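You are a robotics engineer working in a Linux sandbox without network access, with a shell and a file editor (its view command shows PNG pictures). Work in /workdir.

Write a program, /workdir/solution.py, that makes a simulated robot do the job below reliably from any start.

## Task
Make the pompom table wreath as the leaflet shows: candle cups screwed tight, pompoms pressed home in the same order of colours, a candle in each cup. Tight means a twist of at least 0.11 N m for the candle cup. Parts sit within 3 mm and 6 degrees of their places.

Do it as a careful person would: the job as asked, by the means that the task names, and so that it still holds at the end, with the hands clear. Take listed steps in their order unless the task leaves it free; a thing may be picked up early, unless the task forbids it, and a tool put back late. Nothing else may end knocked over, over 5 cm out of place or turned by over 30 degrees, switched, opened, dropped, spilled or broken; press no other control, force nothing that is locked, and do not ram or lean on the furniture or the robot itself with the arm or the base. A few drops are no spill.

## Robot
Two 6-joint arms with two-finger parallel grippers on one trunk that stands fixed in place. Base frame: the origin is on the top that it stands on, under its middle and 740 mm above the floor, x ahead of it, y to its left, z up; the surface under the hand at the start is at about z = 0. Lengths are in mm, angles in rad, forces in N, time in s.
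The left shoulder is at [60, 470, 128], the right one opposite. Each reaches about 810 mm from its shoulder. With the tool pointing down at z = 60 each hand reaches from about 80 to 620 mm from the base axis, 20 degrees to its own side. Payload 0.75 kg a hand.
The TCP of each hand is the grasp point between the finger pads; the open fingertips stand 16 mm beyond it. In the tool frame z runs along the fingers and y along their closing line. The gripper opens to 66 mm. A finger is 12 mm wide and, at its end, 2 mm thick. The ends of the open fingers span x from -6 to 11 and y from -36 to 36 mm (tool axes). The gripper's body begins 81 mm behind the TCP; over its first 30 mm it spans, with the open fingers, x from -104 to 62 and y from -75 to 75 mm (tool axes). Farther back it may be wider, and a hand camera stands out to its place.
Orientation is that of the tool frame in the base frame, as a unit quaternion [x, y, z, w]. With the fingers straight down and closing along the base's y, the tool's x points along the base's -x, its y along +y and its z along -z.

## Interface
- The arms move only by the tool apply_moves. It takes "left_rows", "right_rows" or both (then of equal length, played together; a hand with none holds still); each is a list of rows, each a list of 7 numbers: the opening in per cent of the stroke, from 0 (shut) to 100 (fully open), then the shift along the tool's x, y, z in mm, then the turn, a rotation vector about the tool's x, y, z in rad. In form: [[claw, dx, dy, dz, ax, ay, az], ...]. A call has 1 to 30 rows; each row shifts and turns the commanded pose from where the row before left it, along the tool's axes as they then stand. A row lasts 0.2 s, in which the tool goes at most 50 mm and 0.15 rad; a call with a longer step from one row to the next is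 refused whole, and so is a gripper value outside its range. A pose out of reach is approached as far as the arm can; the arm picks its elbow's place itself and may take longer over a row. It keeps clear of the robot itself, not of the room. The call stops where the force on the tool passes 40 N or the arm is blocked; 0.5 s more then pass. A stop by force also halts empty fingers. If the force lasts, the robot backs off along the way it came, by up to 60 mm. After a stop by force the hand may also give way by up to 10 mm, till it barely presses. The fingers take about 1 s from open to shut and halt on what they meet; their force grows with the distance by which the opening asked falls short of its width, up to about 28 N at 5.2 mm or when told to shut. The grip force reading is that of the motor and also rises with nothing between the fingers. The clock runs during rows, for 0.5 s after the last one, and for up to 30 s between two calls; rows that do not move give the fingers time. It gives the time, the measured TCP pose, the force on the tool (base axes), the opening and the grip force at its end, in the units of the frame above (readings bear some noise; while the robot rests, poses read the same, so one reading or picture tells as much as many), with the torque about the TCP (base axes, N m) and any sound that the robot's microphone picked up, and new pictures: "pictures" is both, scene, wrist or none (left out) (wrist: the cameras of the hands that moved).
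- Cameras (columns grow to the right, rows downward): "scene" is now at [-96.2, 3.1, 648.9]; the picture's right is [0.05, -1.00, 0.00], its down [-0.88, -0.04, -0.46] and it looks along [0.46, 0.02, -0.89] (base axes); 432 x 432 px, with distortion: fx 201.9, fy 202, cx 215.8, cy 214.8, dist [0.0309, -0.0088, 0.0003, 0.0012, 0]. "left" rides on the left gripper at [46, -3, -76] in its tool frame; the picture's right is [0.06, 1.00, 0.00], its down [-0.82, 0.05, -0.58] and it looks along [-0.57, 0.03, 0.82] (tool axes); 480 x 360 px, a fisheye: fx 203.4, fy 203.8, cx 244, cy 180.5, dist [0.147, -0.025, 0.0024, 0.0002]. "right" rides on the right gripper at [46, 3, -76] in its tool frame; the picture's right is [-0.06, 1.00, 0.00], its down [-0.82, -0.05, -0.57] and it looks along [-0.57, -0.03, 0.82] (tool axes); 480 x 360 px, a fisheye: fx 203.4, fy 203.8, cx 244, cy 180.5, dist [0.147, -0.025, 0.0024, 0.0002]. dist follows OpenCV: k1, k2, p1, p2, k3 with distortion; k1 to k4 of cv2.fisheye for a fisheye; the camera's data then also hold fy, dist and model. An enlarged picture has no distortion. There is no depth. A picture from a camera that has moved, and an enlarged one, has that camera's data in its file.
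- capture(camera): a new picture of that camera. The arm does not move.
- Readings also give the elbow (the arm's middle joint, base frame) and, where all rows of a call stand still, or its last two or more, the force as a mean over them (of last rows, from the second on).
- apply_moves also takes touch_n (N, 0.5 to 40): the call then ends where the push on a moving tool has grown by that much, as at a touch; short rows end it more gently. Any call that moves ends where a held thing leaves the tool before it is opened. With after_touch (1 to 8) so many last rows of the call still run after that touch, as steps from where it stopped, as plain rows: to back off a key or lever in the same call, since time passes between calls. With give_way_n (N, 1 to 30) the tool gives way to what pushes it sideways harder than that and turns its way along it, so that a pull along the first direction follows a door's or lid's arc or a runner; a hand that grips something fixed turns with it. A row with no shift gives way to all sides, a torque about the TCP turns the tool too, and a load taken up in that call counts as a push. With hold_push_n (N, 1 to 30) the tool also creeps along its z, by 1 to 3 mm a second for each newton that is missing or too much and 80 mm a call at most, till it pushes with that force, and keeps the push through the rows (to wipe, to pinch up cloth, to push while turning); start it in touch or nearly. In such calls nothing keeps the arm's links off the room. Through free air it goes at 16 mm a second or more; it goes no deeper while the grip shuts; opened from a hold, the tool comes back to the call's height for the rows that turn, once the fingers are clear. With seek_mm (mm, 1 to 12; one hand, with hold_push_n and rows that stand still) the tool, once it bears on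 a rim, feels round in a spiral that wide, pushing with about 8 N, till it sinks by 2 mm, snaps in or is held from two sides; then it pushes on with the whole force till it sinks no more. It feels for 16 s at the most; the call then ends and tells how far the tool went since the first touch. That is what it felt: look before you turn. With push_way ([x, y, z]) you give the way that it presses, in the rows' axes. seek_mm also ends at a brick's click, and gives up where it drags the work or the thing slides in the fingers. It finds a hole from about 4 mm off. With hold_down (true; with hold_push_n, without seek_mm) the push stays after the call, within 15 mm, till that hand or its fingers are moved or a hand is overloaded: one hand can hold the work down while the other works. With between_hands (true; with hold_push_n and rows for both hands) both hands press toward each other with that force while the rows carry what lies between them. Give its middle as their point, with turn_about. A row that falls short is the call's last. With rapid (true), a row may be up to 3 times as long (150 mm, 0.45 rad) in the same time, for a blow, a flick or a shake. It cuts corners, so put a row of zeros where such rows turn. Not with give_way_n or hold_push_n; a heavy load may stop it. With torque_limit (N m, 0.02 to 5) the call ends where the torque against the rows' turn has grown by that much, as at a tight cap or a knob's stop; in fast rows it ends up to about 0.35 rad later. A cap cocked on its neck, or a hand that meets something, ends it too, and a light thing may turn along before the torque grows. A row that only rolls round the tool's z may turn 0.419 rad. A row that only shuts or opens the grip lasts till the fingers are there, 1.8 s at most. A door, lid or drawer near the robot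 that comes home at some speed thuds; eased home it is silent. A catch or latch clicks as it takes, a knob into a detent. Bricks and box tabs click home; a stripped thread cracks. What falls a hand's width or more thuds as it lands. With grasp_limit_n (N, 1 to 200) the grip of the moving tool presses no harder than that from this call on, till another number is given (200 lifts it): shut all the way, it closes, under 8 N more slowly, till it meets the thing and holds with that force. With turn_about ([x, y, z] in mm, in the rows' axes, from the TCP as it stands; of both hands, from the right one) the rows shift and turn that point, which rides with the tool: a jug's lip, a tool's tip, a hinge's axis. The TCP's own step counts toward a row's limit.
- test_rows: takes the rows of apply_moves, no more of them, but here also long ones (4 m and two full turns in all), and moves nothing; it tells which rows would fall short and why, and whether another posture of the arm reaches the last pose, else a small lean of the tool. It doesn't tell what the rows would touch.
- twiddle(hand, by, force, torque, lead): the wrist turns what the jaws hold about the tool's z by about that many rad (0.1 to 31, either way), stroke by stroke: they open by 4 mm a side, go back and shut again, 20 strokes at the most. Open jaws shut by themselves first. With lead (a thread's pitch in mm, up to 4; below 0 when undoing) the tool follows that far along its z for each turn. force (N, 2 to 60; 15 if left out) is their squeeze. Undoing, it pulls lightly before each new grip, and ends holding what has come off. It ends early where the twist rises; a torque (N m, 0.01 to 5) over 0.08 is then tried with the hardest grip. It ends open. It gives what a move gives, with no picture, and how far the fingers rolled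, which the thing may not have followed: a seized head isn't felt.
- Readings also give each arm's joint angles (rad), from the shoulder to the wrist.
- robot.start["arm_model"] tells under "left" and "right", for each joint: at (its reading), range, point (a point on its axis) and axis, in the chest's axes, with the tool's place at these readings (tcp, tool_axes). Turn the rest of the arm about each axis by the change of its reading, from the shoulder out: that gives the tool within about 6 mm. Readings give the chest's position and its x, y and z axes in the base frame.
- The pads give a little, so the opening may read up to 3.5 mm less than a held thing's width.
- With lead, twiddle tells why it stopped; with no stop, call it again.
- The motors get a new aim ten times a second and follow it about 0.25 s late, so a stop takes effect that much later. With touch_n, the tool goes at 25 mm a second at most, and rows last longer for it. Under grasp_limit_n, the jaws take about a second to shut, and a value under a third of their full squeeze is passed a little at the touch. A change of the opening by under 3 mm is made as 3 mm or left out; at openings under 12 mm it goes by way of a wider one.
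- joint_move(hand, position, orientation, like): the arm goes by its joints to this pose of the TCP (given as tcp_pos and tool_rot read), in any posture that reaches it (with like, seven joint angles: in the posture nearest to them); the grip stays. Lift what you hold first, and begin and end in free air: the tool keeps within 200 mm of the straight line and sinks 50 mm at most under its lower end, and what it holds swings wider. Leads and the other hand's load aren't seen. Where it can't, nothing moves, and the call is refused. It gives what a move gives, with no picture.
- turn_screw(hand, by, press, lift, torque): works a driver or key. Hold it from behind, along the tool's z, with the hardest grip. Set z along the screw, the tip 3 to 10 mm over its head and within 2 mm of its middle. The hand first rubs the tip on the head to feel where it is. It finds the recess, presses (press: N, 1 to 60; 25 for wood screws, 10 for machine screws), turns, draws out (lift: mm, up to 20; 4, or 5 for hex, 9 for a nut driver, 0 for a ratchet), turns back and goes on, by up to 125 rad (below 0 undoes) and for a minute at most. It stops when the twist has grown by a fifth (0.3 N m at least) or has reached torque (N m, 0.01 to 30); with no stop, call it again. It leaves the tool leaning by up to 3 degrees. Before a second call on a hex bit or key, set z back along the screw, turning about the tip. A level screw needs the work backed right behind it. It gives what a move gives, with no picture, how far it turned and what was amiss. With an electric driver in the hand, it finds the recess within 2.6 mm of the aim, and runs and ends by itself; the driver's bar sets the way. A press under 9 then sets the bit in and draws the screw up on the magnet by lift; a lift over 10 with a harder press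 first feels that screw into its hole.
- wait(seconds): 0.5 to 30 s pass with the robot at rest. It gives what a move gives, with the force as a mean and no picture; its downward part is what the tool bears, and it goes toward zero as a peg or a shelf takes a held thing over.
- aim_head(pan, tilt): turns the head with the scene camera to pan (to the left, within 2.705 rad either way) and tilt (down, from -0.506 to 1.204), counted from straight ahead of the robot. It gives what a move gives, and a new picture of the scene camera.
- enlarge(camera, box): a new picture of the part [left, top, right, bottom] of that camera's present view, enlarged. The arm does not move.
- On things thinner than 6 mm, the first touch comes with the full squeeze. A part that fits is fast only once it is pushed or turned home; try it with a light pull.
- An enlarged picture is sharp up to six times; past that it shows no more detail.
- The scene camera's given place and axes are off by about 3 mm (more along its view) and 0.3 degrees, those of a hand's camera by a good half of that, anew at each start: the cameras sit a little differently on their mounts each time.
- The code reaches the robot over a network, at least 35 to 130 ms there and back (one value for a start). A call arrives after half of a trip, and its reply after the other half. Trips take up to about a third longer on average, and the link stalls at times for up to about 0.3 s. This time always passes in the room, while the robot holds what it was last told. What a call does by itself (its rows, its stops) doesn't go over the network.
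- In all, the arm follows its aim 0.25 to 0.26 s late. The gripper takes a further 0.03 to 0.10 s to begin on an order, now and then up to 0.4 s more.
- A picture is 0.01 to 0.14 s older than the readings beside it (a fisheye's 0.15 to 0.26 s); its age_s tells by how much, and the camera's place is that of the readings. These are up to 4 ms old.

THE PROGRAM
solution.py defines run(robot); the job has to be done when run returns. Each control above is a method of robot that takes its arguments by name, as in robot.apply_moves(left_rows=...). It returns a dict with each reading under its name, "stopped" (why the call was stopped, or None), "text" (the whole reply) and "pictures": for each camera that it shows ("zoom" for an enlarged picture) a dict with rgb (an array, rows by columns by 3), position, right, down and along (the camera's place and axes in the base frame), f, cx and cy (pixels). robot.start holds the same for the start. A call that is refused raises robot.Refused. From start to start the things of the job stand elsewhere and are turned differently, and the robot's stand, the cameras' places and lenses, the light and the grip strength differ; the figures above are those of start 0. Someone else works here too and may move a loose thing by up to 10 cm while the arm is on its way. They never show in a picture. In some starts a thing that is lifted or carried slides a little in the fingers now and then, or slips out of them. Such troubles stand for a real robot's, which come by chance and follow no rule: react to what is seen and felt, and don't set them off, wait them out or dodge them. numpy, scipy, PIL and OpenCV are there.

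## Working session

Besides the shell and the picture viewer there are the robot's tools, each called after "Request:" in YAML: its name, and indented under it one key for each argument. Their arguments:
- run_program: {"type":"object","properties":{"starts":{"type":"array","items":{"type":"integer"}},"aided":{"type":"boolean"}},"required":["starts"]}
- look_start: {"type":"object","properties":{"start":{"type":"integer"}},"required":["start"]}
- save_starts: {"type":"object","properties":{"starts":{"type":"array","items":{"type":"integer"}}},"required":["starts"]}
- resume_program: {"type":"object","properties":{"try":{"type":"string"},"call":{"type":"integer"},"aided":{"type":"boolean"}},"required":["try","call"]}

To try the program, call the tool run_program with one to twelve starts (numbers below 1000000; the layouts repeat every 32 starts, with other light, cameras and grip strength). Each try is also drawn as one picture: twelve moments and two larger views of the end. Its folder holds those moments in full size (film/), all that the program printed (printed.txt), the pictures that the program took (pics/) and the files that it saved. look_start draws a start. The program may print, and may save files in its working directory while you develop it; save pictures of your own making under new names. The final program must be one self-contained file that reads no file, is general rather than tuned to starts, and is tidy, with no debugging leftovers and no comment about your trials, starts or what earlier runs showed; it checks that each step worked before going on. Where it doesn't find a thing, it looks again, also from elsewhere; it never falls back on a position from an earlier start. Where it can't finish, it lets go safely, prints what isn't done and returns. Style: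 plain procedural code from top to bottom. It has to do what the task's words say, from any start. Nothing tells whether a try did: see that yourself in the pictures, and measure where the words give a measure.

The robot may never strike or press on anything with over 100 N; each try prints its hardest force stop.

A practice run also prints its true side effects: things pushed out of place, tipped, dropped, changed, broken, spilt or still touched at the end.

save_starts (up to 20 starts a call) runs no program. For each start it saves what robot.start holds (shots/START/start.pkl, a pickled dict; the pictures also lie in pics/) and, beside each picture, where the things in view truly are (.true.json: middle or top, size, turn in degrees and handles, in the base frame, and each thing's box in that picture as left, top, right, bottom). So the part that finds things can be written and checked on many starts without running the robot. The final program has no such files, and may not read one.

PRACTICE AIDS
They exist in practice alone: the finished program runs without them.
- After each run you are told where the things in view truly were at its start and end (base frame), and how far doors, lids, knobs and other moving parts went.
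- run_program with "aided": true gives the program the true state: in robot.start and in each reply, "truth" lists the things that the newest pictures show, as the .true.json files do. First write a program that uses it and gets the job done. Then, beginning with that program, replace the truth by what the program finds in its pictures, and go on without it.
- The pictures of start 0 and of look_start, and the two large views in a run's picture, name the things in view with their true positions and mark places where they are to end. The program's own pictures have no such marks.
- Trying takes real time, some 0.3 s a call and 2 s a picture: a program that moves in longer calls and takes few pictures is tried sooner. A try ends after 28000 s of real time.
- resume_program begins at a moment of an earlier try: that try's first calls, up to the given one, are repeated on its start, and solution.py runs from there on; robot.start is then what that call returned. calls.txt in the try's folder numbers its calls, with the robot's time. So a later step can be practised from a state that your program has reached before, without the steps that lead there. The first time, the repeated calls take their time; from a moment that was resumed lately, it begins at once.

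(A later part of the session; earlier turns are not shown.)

```bash
cd /workdir; ls runs | tail -30; wc -l src/*.py; cat mk.sh; cat dev/span.sh
```

```text
014_start0
014_start1
014_start2
014_start6
015_start1
015_start2
016_start0
016_start10
016_start11
016_start12
016_start14
016_start16
016_start27
016_start3
016_start4
016_start5
016_start7
016_start9
017_start0
017_start11
017_start12
017_start13
017_start16
017_start17
017_start18
017_start19
017_start21
017_start27
017_start3
017_start5
   182 src/a_geom.py
   200 src/b_move.py
   221 src/c_calib.py
   392 src/d_see.py
   264 src/e_plan.py
   282 src/f_find.py
   473 src/g_act.py
  2014 total
#!/bin/bash
# usage: mk.sh extra files...
cat src/*.py "$@" dev/logwrap.py > solution.py
#!/bin/bash
# span.sh run from to
awk -v a=$2 -v b=$3 '{n=substr($1,2)+0} n>=a&&n<=b' runs/$1/dbg.txt | grep -v "${X:-\] learn\|\] survey\|screw\|press}" | sed -e 's/, /,/g' -e 's/\.0\b//g' | cut -c1-${W:-150}
```

```bash
cd /workdir; cat src/g_act.py
```

```text
# ---------------------------------------------------------------------------------------------------------------------
# The work itself.

THREAD = 6 * np.pi
TIGHT = 0.26
LAST_ROLL = 2.9
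PATIENCE = 24
# How far a part's end goes into its place by hand: all the way, far enough to stop, and at the least.
DEPTHS = {"cup": (7, 5.5, 5.5), "candle": (21, 16, 16), "ball": (11, 9, 6.5)}
# Where a peg is tried round a hole, and how it is rocked there: along the camera's line of sight and across it.
PECKS = 1.8 * np.array([[0, 0], [1, 0], [-1, 0], [0, 1], [0, -1], [2, 0], [-2, 0], [1, 1], [-1, -1], [1, -1], [-1, 1]])
ROCKS = np.array([[0, 0], [0, 0.11], [0, -0.11], [0.08, 0], [-0.08, 0]])


def failures_at(world, thing):
    return sum(norm(thing.centre - spot) < 20 for spot in world.failures)


def choose_pick(world, things, place, arms):
    """The best plan to pick up one of these things, with less and less room to spare; None if there is none."""
    for world.least_gap in (0.0, -2.5, -5.0):
        plans = []
        for thing in things:
            for arm in arms:
                if thing.centre[1] * SIDE[arm.hand] > -110:
                    plan = plan_pick(world, arm, thing, place)
                    plan.cost += 12 * (arm.hand != hand_for(world, place, arm.hand)) + 3 * (thing.clarity < 1.0)
                    plan.cost += 4 * failures_at(world, thing)
                    plans.append(plan)
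        best = min(plans, key=lambda plan: plan.cost, default=None)
        if best is not None and np.isfinite(best.cost):
            return best
    return None


def pick_up(world, plan, place):
    """Look from above till the plan suits what is seen, then go down, grip and lift."""
    arm, thing = take_turn(world, plan.arm.hand), plan.thing
    world.failures.append(thing.centre.copy())
    for _ in range(4):
        dbg("PICK", arm.hand, describe(world, thing), plan.cost, plan.direct, slant_of(plan.load.axis), plan.load.axis[1], world.least_gap)
        arm.claw = claw_for(OPENING[thing.kind] + world.least_gap)
        travel(world, arm, plan.frame, plan.tcp + HOVER[thing.kind] * UP)
        thing = look_again(world, arm, thing)
        plan = choose_pick(world, [thing], place, [arm])
        if plan is None:
            raise Trouble(f"the {thing.kind} part can't be gripped where it lies")
        hover = joints_for(arm, plan.frame, plan.tcp + HOVER[thing.kind] * UP)
        if np.abs(hover - arm.q).max() < 0.45 and norm((plan.tcp - tool_pose(arm)[1])[:2]) < 25:
            break
    arm.claw = claw_for(OPENING[thing.kind] + world.least_gap)
    if np.abs(hover - arm.q).max() > 0.02:
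        travel(world, arm, plan.frame, plan.tcp + HOVER[thing.kind] * UP)
    go_straight(arm, plan.frame, plan.tcp + 4 * UP, 0.4)
    close_in(arm, plan.frame, plan.tcp, plan.load.centre, 1.2)
    frame, tcp = tool_pose(arm)
    set_claw(arm, 0)
    dbg("grip", arm.width, plan.direct, slant_of(plan.load.axis), tcp - plan.tcp)
    if abs(arm.width - WIDTH[thing.kind]) > 4.5:
        raise Trouble(f"the grip missed the {thing.kind} part")
    rise(arm, 27, 0.25)
    dbg("lifted", tool_pose(arm)[1] - tcp)
    if tool_pose(arm)[1][2] < tcp[2] + 19:
        go_straight(arm, frame, tcp, 0.15)
        raise Trouble(f"the {thing.kind} part is stuck")
    forget(world, thing)
    arm.load = make_thing(thing.kind, frame.T @ (thing.centre - tcp) * [1, 0, 1], plan.load.axis)
    arm.misses = arm.blind = 0
    world.failures.pop()
    rise(arm, 35)


def in_the_way(world, kind, place):
    """The loose things that lie at a place on the ring."""
    seat = seat_of(world, kind, place)
    return [thing for thing in world.things if thing_gap(thing, seat.centre) < 33 and failures_at(world, thing) < 3]


def fetch(world, kind, place):
    """Pick up a part of this kind, or first a thing that is in the way."""
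    if missing(world, kind) > 0 and world.sweeps < 6:
        world.sweeps += 1
        sweep(world, kind)
    wanted = in_the_way(world, kind, place) or [thing for thing in world.things if thing.kind == kind]
    neighbours = [thing for thing in world.things if any(0 < thing_gap(thing, other.centre) < 65 for other in wanted)]
    for things in (wanted, [thing for thing in neighbours if thing.kind != "candle"], neighbours):
        goal = place if all(thing.kind == kind for thing in things) else 0
        plan = choose_pick(world, things, goal, world.arms.values())
        if plan is not None:
            return pick_up(world, plan, goal)
    raise Trouble(f"no {kind} part is in reach")


def let_go(arm, height):
    set_claw(arm, arm.width + 14)
    arm.load = None
    rise(arm, height)


def put_down(world, arm, place):
    world.least_gap = -2.5
    plan = plan_rest(world, arm, arm.load, place)
    if not np.isfinite(plan.cost):
        raise Trouble("no place to put the part down")
    dbg("REST", plan.cost, describe(world, plan.goal))
    travel(world, arm, plan.frame, plan.tcp + 60 * UP)
    go_straight(arm, plan.frame, plan.tcp + 8 * UP, 0.5)
    push_along(arm, plan.frame, np.zeros(3), [plan.tcp + z * UP for z in (5, 2, 0, -1, -1)], [0, 0, 0, 1, 1.5])
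    plan.goal.clarity = 1.0
    world.things.append(plan.goal)
    let_go(arm, 60)


def find_mouth(world, view, kind, place):
    """Where the hole, stud or cup for this part is, as a hand's view shows it; None if it doesn't."""
    if kind in COLOURS and HOLES.index(place) in view["holes"]:
        return at_height(view, view["holes"][HOLES.index(place)], RING_TOP - CHAMFER) + CHAMFER * UP
    if kind == "cup" and sum(hole < len(HOLES) for hole in view["holes"]) >= 2:
        return mouth_of(world, kind, place)
    if kind == "candle":
        cup = seat_of(world, "cup", place)
        layers = [("rim", colour_map(view, "rim", cup.centre))]
        centre, _, share = fit_outline(view, layers, cup.centre, cup.axis, np.diag([8, 8, 0.1]), [])
        dbg("rim", share, centre - cup.centre)
        if share > 0.45:
            world.ring = world.ring + np.r_[(centre - cup.centre)[:2], 0]
            return mouth_of(world, kind, place)
    return None


def depth_in(arm, mouth):
    return mouth[2] - place_of(arm, end_of(arm.load))[2]


def set_on(arm, frame, spot, force):
    """Lower the load's end onto a spot till it presses with this force or sinks in."""
    end = end_of(arm.load)
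    close_in(arm, frame, spot - frame @ end + 4 * UP, end)
    push_along(arm, frame, end, [spot + z * UP for z in (2, 0.5, -1, -1, -1, -1)], force * np.array([0, 0, 0.15, 0.45, 0.75, 1]))
    dbg("feel", place_of(arm, end) - spot, arm.reply[arm.hand + "_force"])


def ease_in(arm, frame, mouth, swings):
    """Push the load's end on into a mouth, rocked by one swing after the other while it sticks; tells whether it is in."""
    end, (full, enough, least) = end_of(arm.load), DEPTHS.get(arm.load.kind, DEPTHS["ball"])
    spot = np.r_[place_of(arm, end)[:2], mouth[2]]
    for swing in swings:
        before = -np.inf
        while before + 2 < depth_in(arm, mouth) < enough:
            before = depth_in(arm, mouth)
            depths = np.linspace(before, full if before > 4.5 else before + 4, 4)[[0, 1, 2, 3, 3, 3]]
            push_along(arm, turn(swing) @ frame, end, spot - np.outer(depths, UP), [2, 2, 3, 3, 4, 4])
            dbg("in", place_of(arm, end) - mouth, swing)
    return depth_in(arm, mouth) > least


def sticks_in(arm, frame, mouth):
    """Draw the load's end off a mouth. Where the ring comes along, set it down again and tell so."""
    end = end_of(arm.load)
    low = place_of(arm, end)
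    push_along(arm, frame, end, np.linspace(low, np.r_[low[:2], mouth[2] + 11], 5), np.zeros(5))
    dbg("out", place_of(arm, end) - mouth)
    if depth_in(arm, mouth) < -6:
        return False
    push_along(arm, frame, end, np.linspace(place_of(arm, end), low - 3 * UP, 5), [0, 0, 2, 4, 4])
    return True


def circle_in(arm, frame, mouth):
    """Set a cup or candle on its mouth and feel round in growing circles; tells whether it went in."""
    set_on(arm, frame, mouth, 7)
    for radius in (2.3, 3.4, 4.5):
        if depth_in(arm, mouth) < 4.5:
            circle = [[radius * np.cos(a), radius * np.sin(a), -1] for a in np.linspace(0, 2 * np.pi, 10)]
            push_along(arm, frame, end_of(arm.load), mouth + np.array(circle + [[0, 0, -1]] * 3), [3.5] * 11 + [6, 7])
            dbg("feel", place_of(arm, end_of(arm.load)) - mouth)
    return depth_in(arm, mouth) > 4.5 and ease_in(arm, frame, mouth, np.zeros((1, 3)))


def peck_in(arm, frame, mouth):
    """Try a pompom's peg on and round its hole, never dragging it over the wood; tells whether it went in."""
    ahead = unit(frame @ (end_of(arm.load) - arm.mount) * [1, 1, 0])
    ways, level, jams = np.array([ahead, np.cross(UP, ahead)]), 0.0, 0
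    for peck in PECKS @ ways:
        set_on(arm, frame, mouth + peck, 5)
        if depth_in(arm, mouth) > level + 0.7:
            level, jams = min(depth_in(arm, mouth), 2.5), jams + 1
            if ease_in(arm, frame, mouth, ROCKS @ ways) or sticks_in(arm, frame, mouth):
                return True
            if jams == 2:
                break
        else:
            push_along(arm, frame, end_of(arm.load), [mouth + peck + z * UP for z in (1, 5)], [0, 0])
    return False


def deliver(world, arm, place):
    """Bring the load to its place and let it in; a load that is badly held is put down instead."""
    kind, world.least_gap = arm.load.kind, -2.5
    plan = plan_delivery(world, arm, arm.load, place)
    if np.isfinite(plan.cost) and arm.misses < 2:
        show_load(world, arm, plan)
        arm.misses += 0 if measure_load(world, arm) else 2
        if kind == "cup" and np.isfinite(grip_cost(kind, arm.load.axis)):
            arm.load.axis = UP.copy()
        plan = plan_delivery(world, arm, arm.load, place)
    if not np.isfinite(plan.cost) or arm.misses >= 2 or in_the_way(world, kind, place):
        return put_down(world, arm, place)
    dbg("DELIVER", arm.hand, kind, place, plan.cost)
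    show_place(world, arm, plan, place)
    mouth = find_mouth(world, look(world, arm), kind, place)
    if mouth is None:
        arm.blind += 1
        if arm.blind == 1:
            raise Trouble(f"the place for the {kind} part isn't where it was")
        mouth = mouth_of(world, kind, place)
    dbg("mouth", mouth - on_ring(world.ring, PLACES[place]), describe(world, load_in_room(arm)), true_near(world, load_in_room(arm).centre), plan.frame[:2, 0])
    tcp = mouth - plan.frame @ end_of(arm.load)
    if norm((tcp - tool_pose(arm)[1])[:2]) > 7 or norm(turn_between(tool_pose(arm)[0], plan.frame)) > 0.1:
        travel(world, arm, plan.frame, tcp + 24 * UP)
    go_straight(arm, plan.frame, tcp + 7 * UP, 0.15)
    arm.snapped, arm.misses = False, arm.misses + 1
    ring_touched(world)
    if (peck_in if kind in COLOURS else circle_in)(arm, plan.frame, mouth):
        world.placed[kind, place], arm.load = arm, None
        return fasten(world, kind, place, True)
    rise(arm, 28, 0.15)
    rise(arm, 25)


def screw_tight(arm):
    """Screw the gripped cup down in strokes of the wrist, the last part in small steps, till its twist is high."""
    side, cup = SIDE[arm.hand], tool_pose(arm)[1] * [1, 1, 0] + (RING_TOP + 23) * UP
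    turned, twist, snug, wary = 0.0, 0.0, 0.0, 0.0
    while turned < THREAD + 9:
        room = LAST_ROLL + side * arm.q[5]
        if room < 0.25:
            set_claw(arm, 46)
            roll(arm, room - 2 * LAST_ROLL)
            frame = tool_pose(arm)[0]
            close_in(arm, turn(np.cross(frame[:, 2], -UP)) @ frame, cup, within=1.0)
            set_claw(arm, 0)
            if abs(arm.width - WIDTH["cup"]) > 4.5:
                raise Trouble("the grip missed the cup")
            continue
        before = arm.q[5]
        if twist < 0.11 and wary <= turned < THREAD - 1.3:
            roll(arm, min(room, THREAD - 1 - turned), 1.0, torque_limit=0.12)
        else:
            roll(arm, 0.22 if twist < 0.11 else 0.1 if twist < 0.17 else 0.06, 1.0)
        turned += side * (before - arm.q[5])
        twist = arm.reply[arm.hand + "_ft_torque"][2]
        wary = turned + 1.2 if arm.reply["stopped"] else wary
        snug += side * (before - arm.q[5]) * (twist > 0.17)
        dbg("screw", turned, twist, arm.reply["stopped"] and "stop", place_of(arm, np.zeros(3)) - cup)
        if twist > TIGHT or snug > 0.6:
            return True
    return False


def press_home(world, arm, kind, place):
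    """Press a pompom that stands in its hole down with the fingertips till it snaps in."""
    view, seat = look(world, arm), seat_of(world, kind, place)
    centre, _, share = fit_outline(view, edge_layers(view, kind, seat.centre, seat.axis), seat.centre, seat.axis, np.diag([8, 8, 3]), [])
    dbg("stands", share, centre - seat.centre, arm.snapped, true_near(world, centre))
    if share < 0.3 or norm((centre - seat.centre)[:2]) > 9:
        return False
    frames = tool_frame(np.arange(0, 6.2, 0.26)[:, None], [0.2, 0.45, 0.7]).reshape(-1, 3, 3)
    tip, top = np.array([7.0, 0.0, 16.0]), seat.centre + BALL * UP
    others = [thing for thing in all_things(world) if norm(thing.centre - seat.centre) > 1]
    costs = pose_costs(world, arm, frames, top - frames @ tip, 1 + frames[:, 2, 2], 13, 18, others)
    frame = frames[costs.argmin()]
    arm.claw = claw_for(13)
    lean = (centre - seat.centre) * [1, 1, 0] * ramp(norm((centre - seat.centre)[:2]), 2, 5)
    travel(world, arm, frame, top + lean - frame @ tip + 18 * UP)
    close_in(arm, frame, top + lean - frame @ tip + 10 * UP, tip, 1.5)
    push_along(arm, frame, tip, top + np.outer([7, 4, 2, 0, 0, 0, 0, 0], UP) + np.outer([1, 1, 1, 0.6, 0.2, 0, 0, 0], lean),
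               [0, 0, 1, 4, 9, 14, 17, 17])
    for force in (24, 30):
        dbg("press", place_of(arm, tip) - top, arm.reply[arm.hand + "_force"], arm.snapped)
        if not arm.snapped:
            push_along(arm, frame, tip, [top] * 3, [force - 3, force, force])
    push_along(arm, frame, tip, [top + z * UP for z in (0, 0, 3, 10, 22)], [10, 3, 0, 0, 0])
    return arm.snapped


def fasten(world, kind, place, in_hand):
    """Finish a part that is at its place, still in the hand or left there before."""
    arm = take_turn(world, world.placed[kind, place].hand)
    seat = seat_of(world, kind, place)
    if kind == "cup":
        if not in_hand:
            plan = plan_put(world, arm, make_thing(kind, 6.5 * UP, UP), seat, 28)
            arm.claw = claw_for(48)
            travel(world, arm, plan.frame, plan.tcp + 45 * UP)
            look(world, arm)
            go_straight(arm, plan.frame, seat_of(world, kind, place).centre + 8 * UP, 0.3)
            set_claw(arm, 0)
        worked = abs(arm.width - WIDTH[kind]) < 4.5 and screw_tight(arm)
        let_go(arm, 55)
        ring_touched(world)
        look(world, arm)
    elif kind == "candle":
        worked = True
        let_go(arm, 100)
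    else:
        if in_hand:
            let_go(arm, 50)
        else:
            look_from_above(world, arm, seat.centre)
        worked = press_home(world, arm, kind, place)
    dbg("FASTENED", kind, place, worked, arm.reply["clock"])
    if not worked:
        del world.placed[kind, place]
        raise Trouble(f"the {kind} part didn't go home")
    world.done.add((kind, place))


def ring_in_reach(world, kind, place):
    """Slide the ring by its band if it has strayed, or a little if a hand can't stand upright over this stud."""
    arm, home = world.arms[hand_for(world, place, "left")], np.r_[world.origin[:2], world.yaw]
    upright = joints_for(arm, tool_frame(0), on_ring(world.ring, PLACES[place]) + 22 * UP)[2] > STRAIGHT_ELBOW + 0.41
    if norm((world.ring - home) * [1, 1, 120]) < 48 and (upright or kind != "cup"):
        return
    shifts = [np.array([x, y, a]) for x in range(-24, 1, 4) for y in range(-24, 25, 4) for a in np.arange(-0.2, 0.21, 0.05)]
    shoulders = np.array([shoulder_of(hand_for(world, stud, None)) for stud in STUDS])

    def strain(shift):
        spans = norm((on_ring(home + shift, PLACES[STUDS]) - shoulders)[:, :2])
        return 6 * max(spans.max() - 562, 0) ** 2 + norm(shift * [1, 1, 120]) ** 2

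    goal = home + min(shifts, key=strain)
    angles = np.repeat(np.arange(0, 6.2, 0.196), 2)
    grips = np.c_[RING_RADIUS * np.cos(angles), RING_RADIUS * np.sin(angles), np.full(len(angles), RING_TOP + 2)]
    headings = angles + np.resize([np.pi / 2, -np.pi / 2], len(angles))
    take_turn(world, arm.hand)
    world.least_gap = 0.0
    costs = posture_cost(arm, joints_for(arm, tool_frame(headings + goal[2]), on_ring(goal, grips)))
    costs = pose_costs(world, arm, tool_frame(headings + world.ring[2]), on_ring(world.ring, grips), costs, STROKE, 60, all_things(world))
    if not np.isfinite(costs.min()):
        return
    grip, heading = grips[costs.argmin()], headings[costs.argmin()]
    dbg("DRAG", world.ring - home, goal - home, grip)
    arm.claw = 100.0
    travel(world, arm, tool_frame(heading + world.ring[2]), on_ring(world.ring, grip) + 60 * UP)
    look(world, arm)
    go_straight(arm, tool_frame(heading + world.ring[2]), on_ring(world.ring, grip), 0.3)
    set_claw(arm, 0)
    rings = np.linspace(world.ring, goal, 12)
    follow(arm, joints_for(arm, tool_frame(heading + rings[:, 2]), np.array([on_ring(ring, grip) for ring in rings])), 0.12)
    world.ring, world.ring_spread = goal, np.diag([4.0, 4.0, 0.04]) ** 2
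    let_go(arm, 70)
    look(world, arm)
    dbg("dragged", world.ring - home)


def work_on(world, kind, place):
    """Do the next thing toward having a part at this place."""
    holder = next((arm for arm in world.arms.values() if arm.load is not None), None)
    if (kind, place) in world.placed:
        fasten(world, kind, place, False)
    elif holder is None:
        ring_in_reach(world, kind, place)
        fetch(world, kind, place)
    elif holder.load.kind == kind:
        deliver(world, holder, place)
    else:
        put_down(world, holder, 0)


def back_off(world):
    """After trouble, free the hands and lift them; one that still holds its part keeps it."""
    for arm in world.arms.values():
        if arm.load is not None:
            set_claw(arm, 0)
            if abs(arm.width - WIDTH[arm.load.kind]) > 6:
                arm.load = None
        if arm.load is None and arm.claw == 0:
            set_claw(arm, max(arm.width + 14, 30))
        if not arm.parked and tool_pose(arm)[1][2] < 170:
            rise(arm, min(180 - tool_pose(arm)[1][2], 90), 0.3)


def check_candles(world):
    """Strike out the candles that the scene camera doesn't show standing in their cups."""
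    for arm in world.arms.values():
        park(world, arm)
    for place in [place for kind, place in world.placed if kind == "candle"]:
        candle = seat_of(world, "candle", place)
        wood = on_board(world, [-2, np.sign(PLACES[place, 1]) * 205, RACK_TOP])
        view = zoom_scene(world, np.concatenate([point + 30 * DIRECTIONS[::100] for point in (candle.centre, wood)]))
        if not shows_candle(view, candle, wood):
            dbg("STRUCK", place)
            world.done.discard(("candle", place))
            del world.placed["candle", place]
            world.upset = True


def clear_view(world):
    for arm in world.arms.values():
        sync_aim(arm)
        follow(arm, np.linspace(arm.q, joints_for(arm, *park_pose(arm)), 20))
        arm.parked = True


def get_ready(world):
    """Find the board and the parts, and let both arms learn their errors."""
    clear_view(world)
    for tilt in (None, 1.0, 1.15, 0.85):
        if tilt is not None:
            world.robot.aim_head(pan=0.0, tilt=tilt)
        if find_board(world):
            break
    else:
        raise Trouble("the ring was not found")
    survey(world)
    for arm in world.arms.values():
        calibrate(world, arm)
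    world.ready = True


def attempt(world, action, *arguments):
    """Try an action, taking stock anew if the one before ran into trouble; tells whether it went through."""
    try:
        if world.upset:
            back_off(world)
            if world.ready:
                survey(world)
            world.upset = False
        action(world, *arguments)
        return True
    except (Trouble, world.robot.Refused) as trouble:
        dbg("TROUBLE", trouble)
        world.upset, world.trouble = True, str(trouble)
        return False


def parts_left(world):
    return [(kind, place) for kind, places in STEPS.items() for place in places if (kind, place) not in world.done]


def make_wreath(world):
    """Work through the leaflet's steps in their order, till all are done or one part has had too many tries."""
    effort = {}
    while parts_left(world):
        part = parts_left(world)[0]
        effort[part] = effort.get(part, 0) + (1 if attempt(world, work_on, *part) else 2)
        if not parts_left(world):
            attempt(world, check_candles)
        elif effort[part] > PATIENCE and part not in world.done:
            if dev_give_up(world, part): continue
            return


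def clear_hands(world):
    for arm in world.arms.values():
        if arm.load is not None:
            put_down(world, arm, 0)
        park(world, arm)


def run(robot):
    world = SimpleNamespace(robot=robot, arms={hand: make_arm(robot, hand) for hand in ("right", "left")}, things=[],
                            placed={}, done=set(), failures=[], sweeps=0, least_gap=0.0, ready=False, upset=False, trouble="")
    dbg(dev_steps(world))
    if any(attempt(world, get_ready) for _ in range(3)):
        make_wreath(world)
        any(attempt(world, clear_hands) for _ in range(3))
    if parts_left(world):
        print("Not done:", ", ".join(f"{kind} at place {place}" for kind, place in parts_left(world)))
        print("Last trouble:", world.trouble)
    else:
        print("The wreath is done.")
```

```bash
cd /workdir; cat src/e_plan.py
```

```text
# ---------------------------------------------------------------------------------------------------------------------
# Planning: what is in the way, and which grips and ways keep clear of it. An arm's load is a thing in the tool's axes.

WIDTH = {"cup": 31.0, "candle": 21.0, "green": 41.0, "red": 41.0, "silver": 41.0}
OPENING = {"cup": 48.0, "candle": 40.0, "green": 57.0, "red": 57.0, "silver": 57.0}
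HOVER = {"cup": 65.0, "candle": 90.0, "green": 65.0, "red": 65.0, "silver": 65.0}
DESCENT = {"cup": 28.0, "candle": 65.0, "green": 32.0, "red": 32.0, "silver": 32.0}
# The slopes of its axis, in degrees from straight down, at which a part may be put down, each with its cost.
REST_SLOPES = {"cup": {0: 0, 15: 1, 90: 4, 45: 9, 135: 12, 180: 14}, "candle": {0: 0, 90: 1, 60: 9, 120: 12},
               "ball": {68: 0, 90: 1.5, 45: 3, 112: 4, 20: 6, 0: 9, 150: 12}}
# The angles by which a gripped pompom's peg may point out of the fingers' middle plane.
SIDEWAYS = [0, 0.2, -0.2, 0.4, -0.4, 0.65, -0.65]
# Balls that cover the gripper's rail, cameras and wrist, as x, y, z and radius in the tool's axes.
HAND_BALLS = np.array([[x, y, -88, 19] for x in (-26, -2, 21) for y in np.linspace(-65, 65, 7)] + [[51, 0, -84, 20]]
                      + [[x, y, z, 26] for x, z in ((-100, -112), (-78, -122), (-100, -126)) for y in (-10, 10)]
                      + [[-8, 4, z, 48] for z in (-140, -195)], float)


def hand_balls(width, load=None):
    """Balls that cover a hand with its fingers this far open, and what it holds."""
    balls = []
    for z in (15, 8, 0, -10, -20, -30, -41, -53, -66):
        low, high, thick = finger_section(z)
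        balls += [[x, side * (width / 2 + out), z, 1 + 0.04 * (16 - z)] for side in (-1, 1) for out in (0, thick)
                  for x in np.linspace(low, high, 2 + int((high - low) / 17))]
    if load is not None:
        stations = {"cup": [(0, 22)], "candle": [(t, 13) for t in range(-60, 50, 13)]}.get(load.kind, [(0, 22), (34, 4)])
        balls += [[*(load.centre + along * load.axis), radius] for along, radius in stations]
    return np.r_[balls, HAND_BALLS]


def gap_from(outside):
    """Signed distance to a solid, from how far points lie outside each of its bounds."""
    outside = np.stack(np.broadcast_arrays(*outside), -1)
    return norm(np.maximum(outside, 0)) + np.minimum(outside.max(-1), 0)


def thing_gap(thing, points):
    radius, low, high = SHAPES[thing.kind]
    if thing.kind in COLOURS:
        return norm(points - thing.centre) - radius
    along = (points - thing.centre) @ thing.axis
    flame = 18 * (thing.kind == "candle")
    return gap_from([norm(points - thing.centre - along[..., None] * thing.axis) - radius - 1, low - flame - along, along - high])


def room_gap(world, points, things):
    """Distance of points from the table, what is fixed on it, the ring and these things."""
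    local, z = to_board(world, points), points[..., 2]
    low, high = local.reshape(-1, 3).min(0) - 60, local.reshape(-1, 3).max(0) + 60
    gaps = [z, gap_from([np.abs(norm(points[..., :2] - world.ring[:2]) - RING_RADIUS) - 27, z - RING_TOP])]
    for blocks, margin in ((BLOCKS, 0), (CLUTTER, 4)):
        gaps += [gap_from([np.abs(local[..., 0] - x) - half[0], np.abs(local[..., 1] - y) - half[1], z - top]) - margin
                 for (x, y), half, top in blocks if (np.add((x, y), half) > low[:2]).all() and (np.subtract((x, y), half) < high[:2]).all()]
    front = unit(np.cross(LEAFLET[3] - LEAFLET[0], LEAFLET[1] - LEAFLET[0]))
    gaps.append(gap_from([(local - LEAFLET[0]) @ front, np.abs(local[..., 1]) - LEAFLET[1, 1], z - LEAFLET[2, 2]]) - 6)
    gaps.append(norm(points[..., :2]) - 60)
    gaps += [gap_from([norm(points[..., :2] - shoulder_of(hand)[:2]) - 110, z - 180]) for hand in SIDE]
    gaps += [thing_gap(thing, points) for thing in things
             if (np.abs(to_board(world, thing.centre) - (low + high) / 2) < (high - low) / 2 + 40).all()]
    return np.min(gaps, 0)


def hand_gap(world, frames, tcps, balls, things):
    """The least clearance of a hand at each of these poses."""
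    points = tcps[..., None, :] + balls[:, :3] @ np.swapaxes(frames, -1, -2)
    return (room_gap(world, points, things) - balls[:, 3]).min(-1)


def posture_cost(arm, q):
    """How awkward these joint angles are; infinite where the arm can't work safely."""
    knee, pitch = q[..., 2] - STRAIGHT_ELBOW, q[..., 4]
    out = norm(UPPER_ARM) * np.sin(q[..., 1] + STRAIGHT_ELBOW) + FOREARM * np.sin(q[..., 1] + q[..., 2])
    fine = (((q > Q_LOW + 0.06) & (q < Q_HIGH - 0.06)).all(-1) & (knee > 0.22) & (pitch > 0.3) & (out > 170)
            & ((pitch < 1.65) | (np.abs(q[..., 5]) < 2.2)))
    cost = (ramp(knee, 0.55, 0.2) + ramp(pitch, 0.7, 0.3) + ramp(pitch, 1.6, 2.1) + ramp(np.abs(q[..., 3]), 0.8, 2.4)
            + 0.4 * ramp(np.abs(q[..., 5]), 1.0, 3.0))
    return np.where(fine, cost, np.inf)


def pose_costs(world, arm, frames, tcps, costs, width, height, things, wanted=1):
    """Costs of poses that are come down to from a height, raised by awkwardness and tightness.

    They are checked from the cheapest on, till so many clear ones are found; all others cost infinitely."""
    q = joints_for(arm, frames, tcps)
    costs = costs + posture_cost(arm, q) + 0.3 * posture_cost(arm, joints_for(arm, frames, tcps + height * UP))
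    if not arm.parked:
        costs = costs + 0.4 * np.minimum(norm(np.nan_to_num(q - arm.q)), 1.5)
    order = np.argsort(costs)[:np.isfinite(costs).sum()]
    checked, balls = np.full(len(costs), np.inf), hand_balls(width)
    for first in range(0, len(order), 60):
        chunk = order[first:first + 60]
        gaps = np.full(len(chunk), np.inf)
        for up in (0, 0.2 * height, 0.5 * height, height):
            if len(chunk):
                gaps = np.minimum(gaps, hand_gap(world, frames[chunk], tcps[chunk] + up * UP, balls, things))
                chunk, gaps = chunk[gaps > world.least_gap], gaps[gaps > world.least_gap]
        checked[chunk] = costs[chunk] + 2 * np.clip(1 - gaps / 5, 0, 3) ** 2
        if np.isfinite(checked).sum() >= wanted and checked.min() < costs[order[first]] + 1.5:
            break
    return checked


def frames_with(held, axis, count=48):
    """The tool frames in which what is held along the axes held points along axis."""
    def basis(a):
        side = unit(np.cross(a, [0.31, 0.59, 0.75]))
        return np.stack([a, side, np.cross(a, side)], -1)

    spins = turn(np.outer(np.arange(count) * 2 * np.pi / count, axis)) @ basis(axis)
    return spins @ np.swapaxes(basis(held), -1, -2)[..., None, :, :]


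def slant_of(axis):
    """The angle in degrees by which a held axis points from the fingers toward the hand's camera."""
    return np.degrees(np.arctan2(axis[..., 0], axis[..., 2]))


def grip_cost(kind, axis):
    """How badly a part that is held along this axis suits being put in its place; infinite if it can't be."""
    low, best, high, sideways = {"cup": (-7, 0, 7, 0.1), "candle": (-10, 20, 60, 0.1)}.get(kind, (21, 33, 60, 0.45))
    slant, side = slant_of(axis), np.abs(axis[..., 1])
    off = (slant - best) / np.where((slant < best) & (kind in COLOURS), 6, 16)
    return np.where((slant > low) & (slant < high) & (side < sideways), off ** 2 + 6 * side ** 2, np.inf)


def plan_put(world, arm, load, goal, height):
    """The best tool pose that holds the load as the thing goal lies, with its cost."""
    frames = frames_with(load.axis, goal.axis)
    tcps = goal.centre - frames @ load.centre
    costs = np.where(frames[:, 2, 2] < -0.4, 1.5 * frames[:, 2, 1] ** 2, np.inf)
    costs = pose_costs(world, arm, frames, tcps, costs, WIDTH[load.kind] + 10, height, all_things(world))
    best = costs.argmin()
    return SimpleNamespace(cost=costs[best], frame=frames[best], tcp=tcps[best], goal=goal)


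def plan_delivery(world, arm, load, place):
    goal = seat_of(world, load.kind, place)
    goal.centre += (5 if load.kind in COLOURS else 0) * UP
    plan = plan_put(world, arm, load, goal, DESCENT[load.kind])
    plan.cost += grip_cost(load.kind, load.axis)
    return plan


def hand_for(world, place, hand):
    """The hand that serves a place; for one in the middle, the given hand."""
    y = PLACES[place, 1]
    return hand if abs(y) < 1 else "left" if y > 0 else "right"


def plan_rest(world, arm, load, place):
    """Where and how to put the load down on the bare table, so that it can be taken up again in a better way."""
    taker = hand_for(world, place, arm.hand)
    spots = np.array([[x, y * SIDE[taker], 0] for x in (125, 150) for y in (250, 200, 150, 300)] if taker == arm.hand
                     else [[150, y, 0] for y in (0, 45, -45)], float)
    crowding = [sum(ramp(norm((thing.centre - spot)[:2]), 150, 50) ** 2 for thing in world.things) for spot in spots]
    spot = spots[np.argmin(np.array(crowding) + 0.01 * np.arange(len(spots)))]
    toward = np.arctan2(*(shoulder_of(taker) - spot)[1::-1])
    best = SimpleNamespace(cost=np.inf)
    for slope, cost in REST_SLOPES.get(load.kind, REST_SLOPES["ball"]).items():
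        radius, _, length = SHAPES["peg" if load.kind in COLOURS else load.kind]
        reach = length * np.cos(np.radians(slope))
        height = 0.7 + max(max(reach, 0 if load.kind in COLOURS else -reach) + radius * np.sin(np.radians(slope)),
                           BALL * (load.kind in COLOURS))
        for veer in (0, 0.6, -0.6, 1.2, -1.2, 2.4, -2.4)[:1 + 6 * bool(slope % 180)]:
            if cost + abs(veer) < best.cost:
                axis = tool_frame(toward + veer, np.radians(slope))[:, 2]
                plan = plan_put(world, arm, load, make_thing(load.kind, spot + height * UP, axis), 60)
                plan.cost += cost + abs(veer)
                best = plan if plan.cost < best.cost else best
    return best


def held_centres(thing, axes):
    """Where in the tool's axes a thing's centre is to lie when it is gripped along these axes."""
    if thing.kind in COLOURS:
        return np.broadcast_to([2.5, 0, 3], axes.shape)
    if abs(thing.axis[2]) < 0.5:
        return np.broadcast_to([2.5, 0, 6.5 if thing.kind == "cup" else 9], axes.shape)
    return ([0, 0, 0] if thing.kind == "cup" else [2, 0, 3]) - 6.5 * np.sign(thing.axis[2]) * axes


def plan_pick(world, arm, thing, place):
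    """The best way to pick a thing up: one that lets the arm put it in its place, else one to put it down better."""
    slants, sides = np.meshgrid(np.radians(np.arange(-176, 181, 8)), SIDEWAYS if thing.kind in COLOURS else [0])
    axes = unit(np.stack([np.sin(slants), np.tan(sides), np.cos(slants)], -1).reshape(-1, 3))
    centres, frames = held_centres(thing, axes), frames_with(axes, thing.axis)
    grips = np.repeat(np.arange(len(axes)), frames.shape[1])
    frames = frames.reshape(-1, 3, 3)
    usable = (frames[:, 2, 2] < -0.5) & (np.abs(frames[:, 2, 1]) < 0.45)
    grips, frames = grips[usable], frames[usable]
    tcps = thing.centre - (frames @ centres[grips, :, None])[..., 0]
    leaning = 5 * frames[:, 2, 1] ** 2
    suits = grip_cost(thing.kind, axes)[grips]
    plain = 0.4 * np.abs(slant_of(axes)[grips] - 40) / 45 + 3 * axes[grips, 1] ** 2 + (1 + frames[:, 2, 2])
    best = SimpleNamespace(cost=np.inf)
    for direct, costs in ((True, leaning + suits), (False, leaning + plain)):
        costs = pose_costs(world, arm, frames, tcps, costs, OPENING[thing.kind] + min(world.least_gap, 0), HOVER[thing.kind],
                           all_things(world), 30)
        tried = set()
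        for k in np.argsort(costs)[:np.isfinite(costs).sum()]:
            start = costs[k] - suits[k] if direct else costs[k] + 6
            if grips[k] in tried or start > best.cost or len(tried) == (12 if direct else 6):
                continue
            tried.add(grips[k])
            load = make_thing(thing.kind, centres[grips[k]], axes[grips[k]])
            cost = start + (plan_delivery if direct else plan_rest)(world, arm, load, place).cost
            if cost < best.cost:
                best = SimpleNamespace(cost=cost, arm=arm, thing=thing, frame=frames[k], tcp=tcps[k], load=load, direct=direct)
        if best.cost < 7:
            break
    return best


def plan_way(world, arm, goal):
    """A joint path to a posture, lifted by the shoulder just as high as it must be to keep clear, and its margin."""
    ends = np.array([arm.q, goal])
    tcps = chain(arm.hand, ends)[1]
    balls = hand_balls(max(arm.width, arm.claw * STROKE / 100), arm.load)
    best = None, -np.inf
    for level in (0, 100, 130, 160, 195, 235, 280, 330):
        lifts = np.clip((level - tcps[:, 2]) / norm((tcps - shoulder_of(arm.hand))[:, :2]), 0, 0.7)
        corners = np.r_[ends[:1], ends - np.outer(lifts, LIFT), ends[1:]]
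        path = np.concatenate([np.linspace(a, b, int(np.abs(b - a).max() / 0.04) + 2) for a, b in zip(corners, corners[1:])])
        frames, points = tool_pose(arm, path)
        gaps = hand_gap(world, frames, points, balls, all_things(world))
        along = np.r_[0, np.cumsum(norm(np.diff(points, axis=0)))]
        needed = np.minimum(np.minimum(gaps[0] + 0.3 * along, gaps[-1] + 0.3 * (along[-1] - along)) - 3, 18)
        if (gaps - needed).min() > best[1]:
            best = path, (gaps - needed).min()
        if best[1] >= 0:
            break
    return best


def travel(world, arm, frame, tcp):
    """Go to a pose by a clear way. Where there is none from here, rise first; where the arm falls short, go again."""
    goal = joints_for(arm, frame, tcp)
    if not np.isfinite(goal).all():
        raise Trouble("a pose is out of reach")
    for least in (-8, -12, -15):
        path, margin = plan_way(world, arm, goal)
        if margin < least:
            dbg("way", margin)
            rise(arm, 45)
            continue
        follow(arm, path)
        if np.abs(arm.q - goal).max() < 0.1:
            return
        dbg("short", arm.q, goal)
        sync_aim(arm)
    raise Trouble("the arm finds no way to a pose")


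def park_pose(arm):
    return tool_frame(0), np.array([330, 520 * SIDE[arm.hand], 250])


def park(world, arm):
    if not arm.parked:
        travel(world, arm, *park_pose(arm))
        arm.parked = True
```

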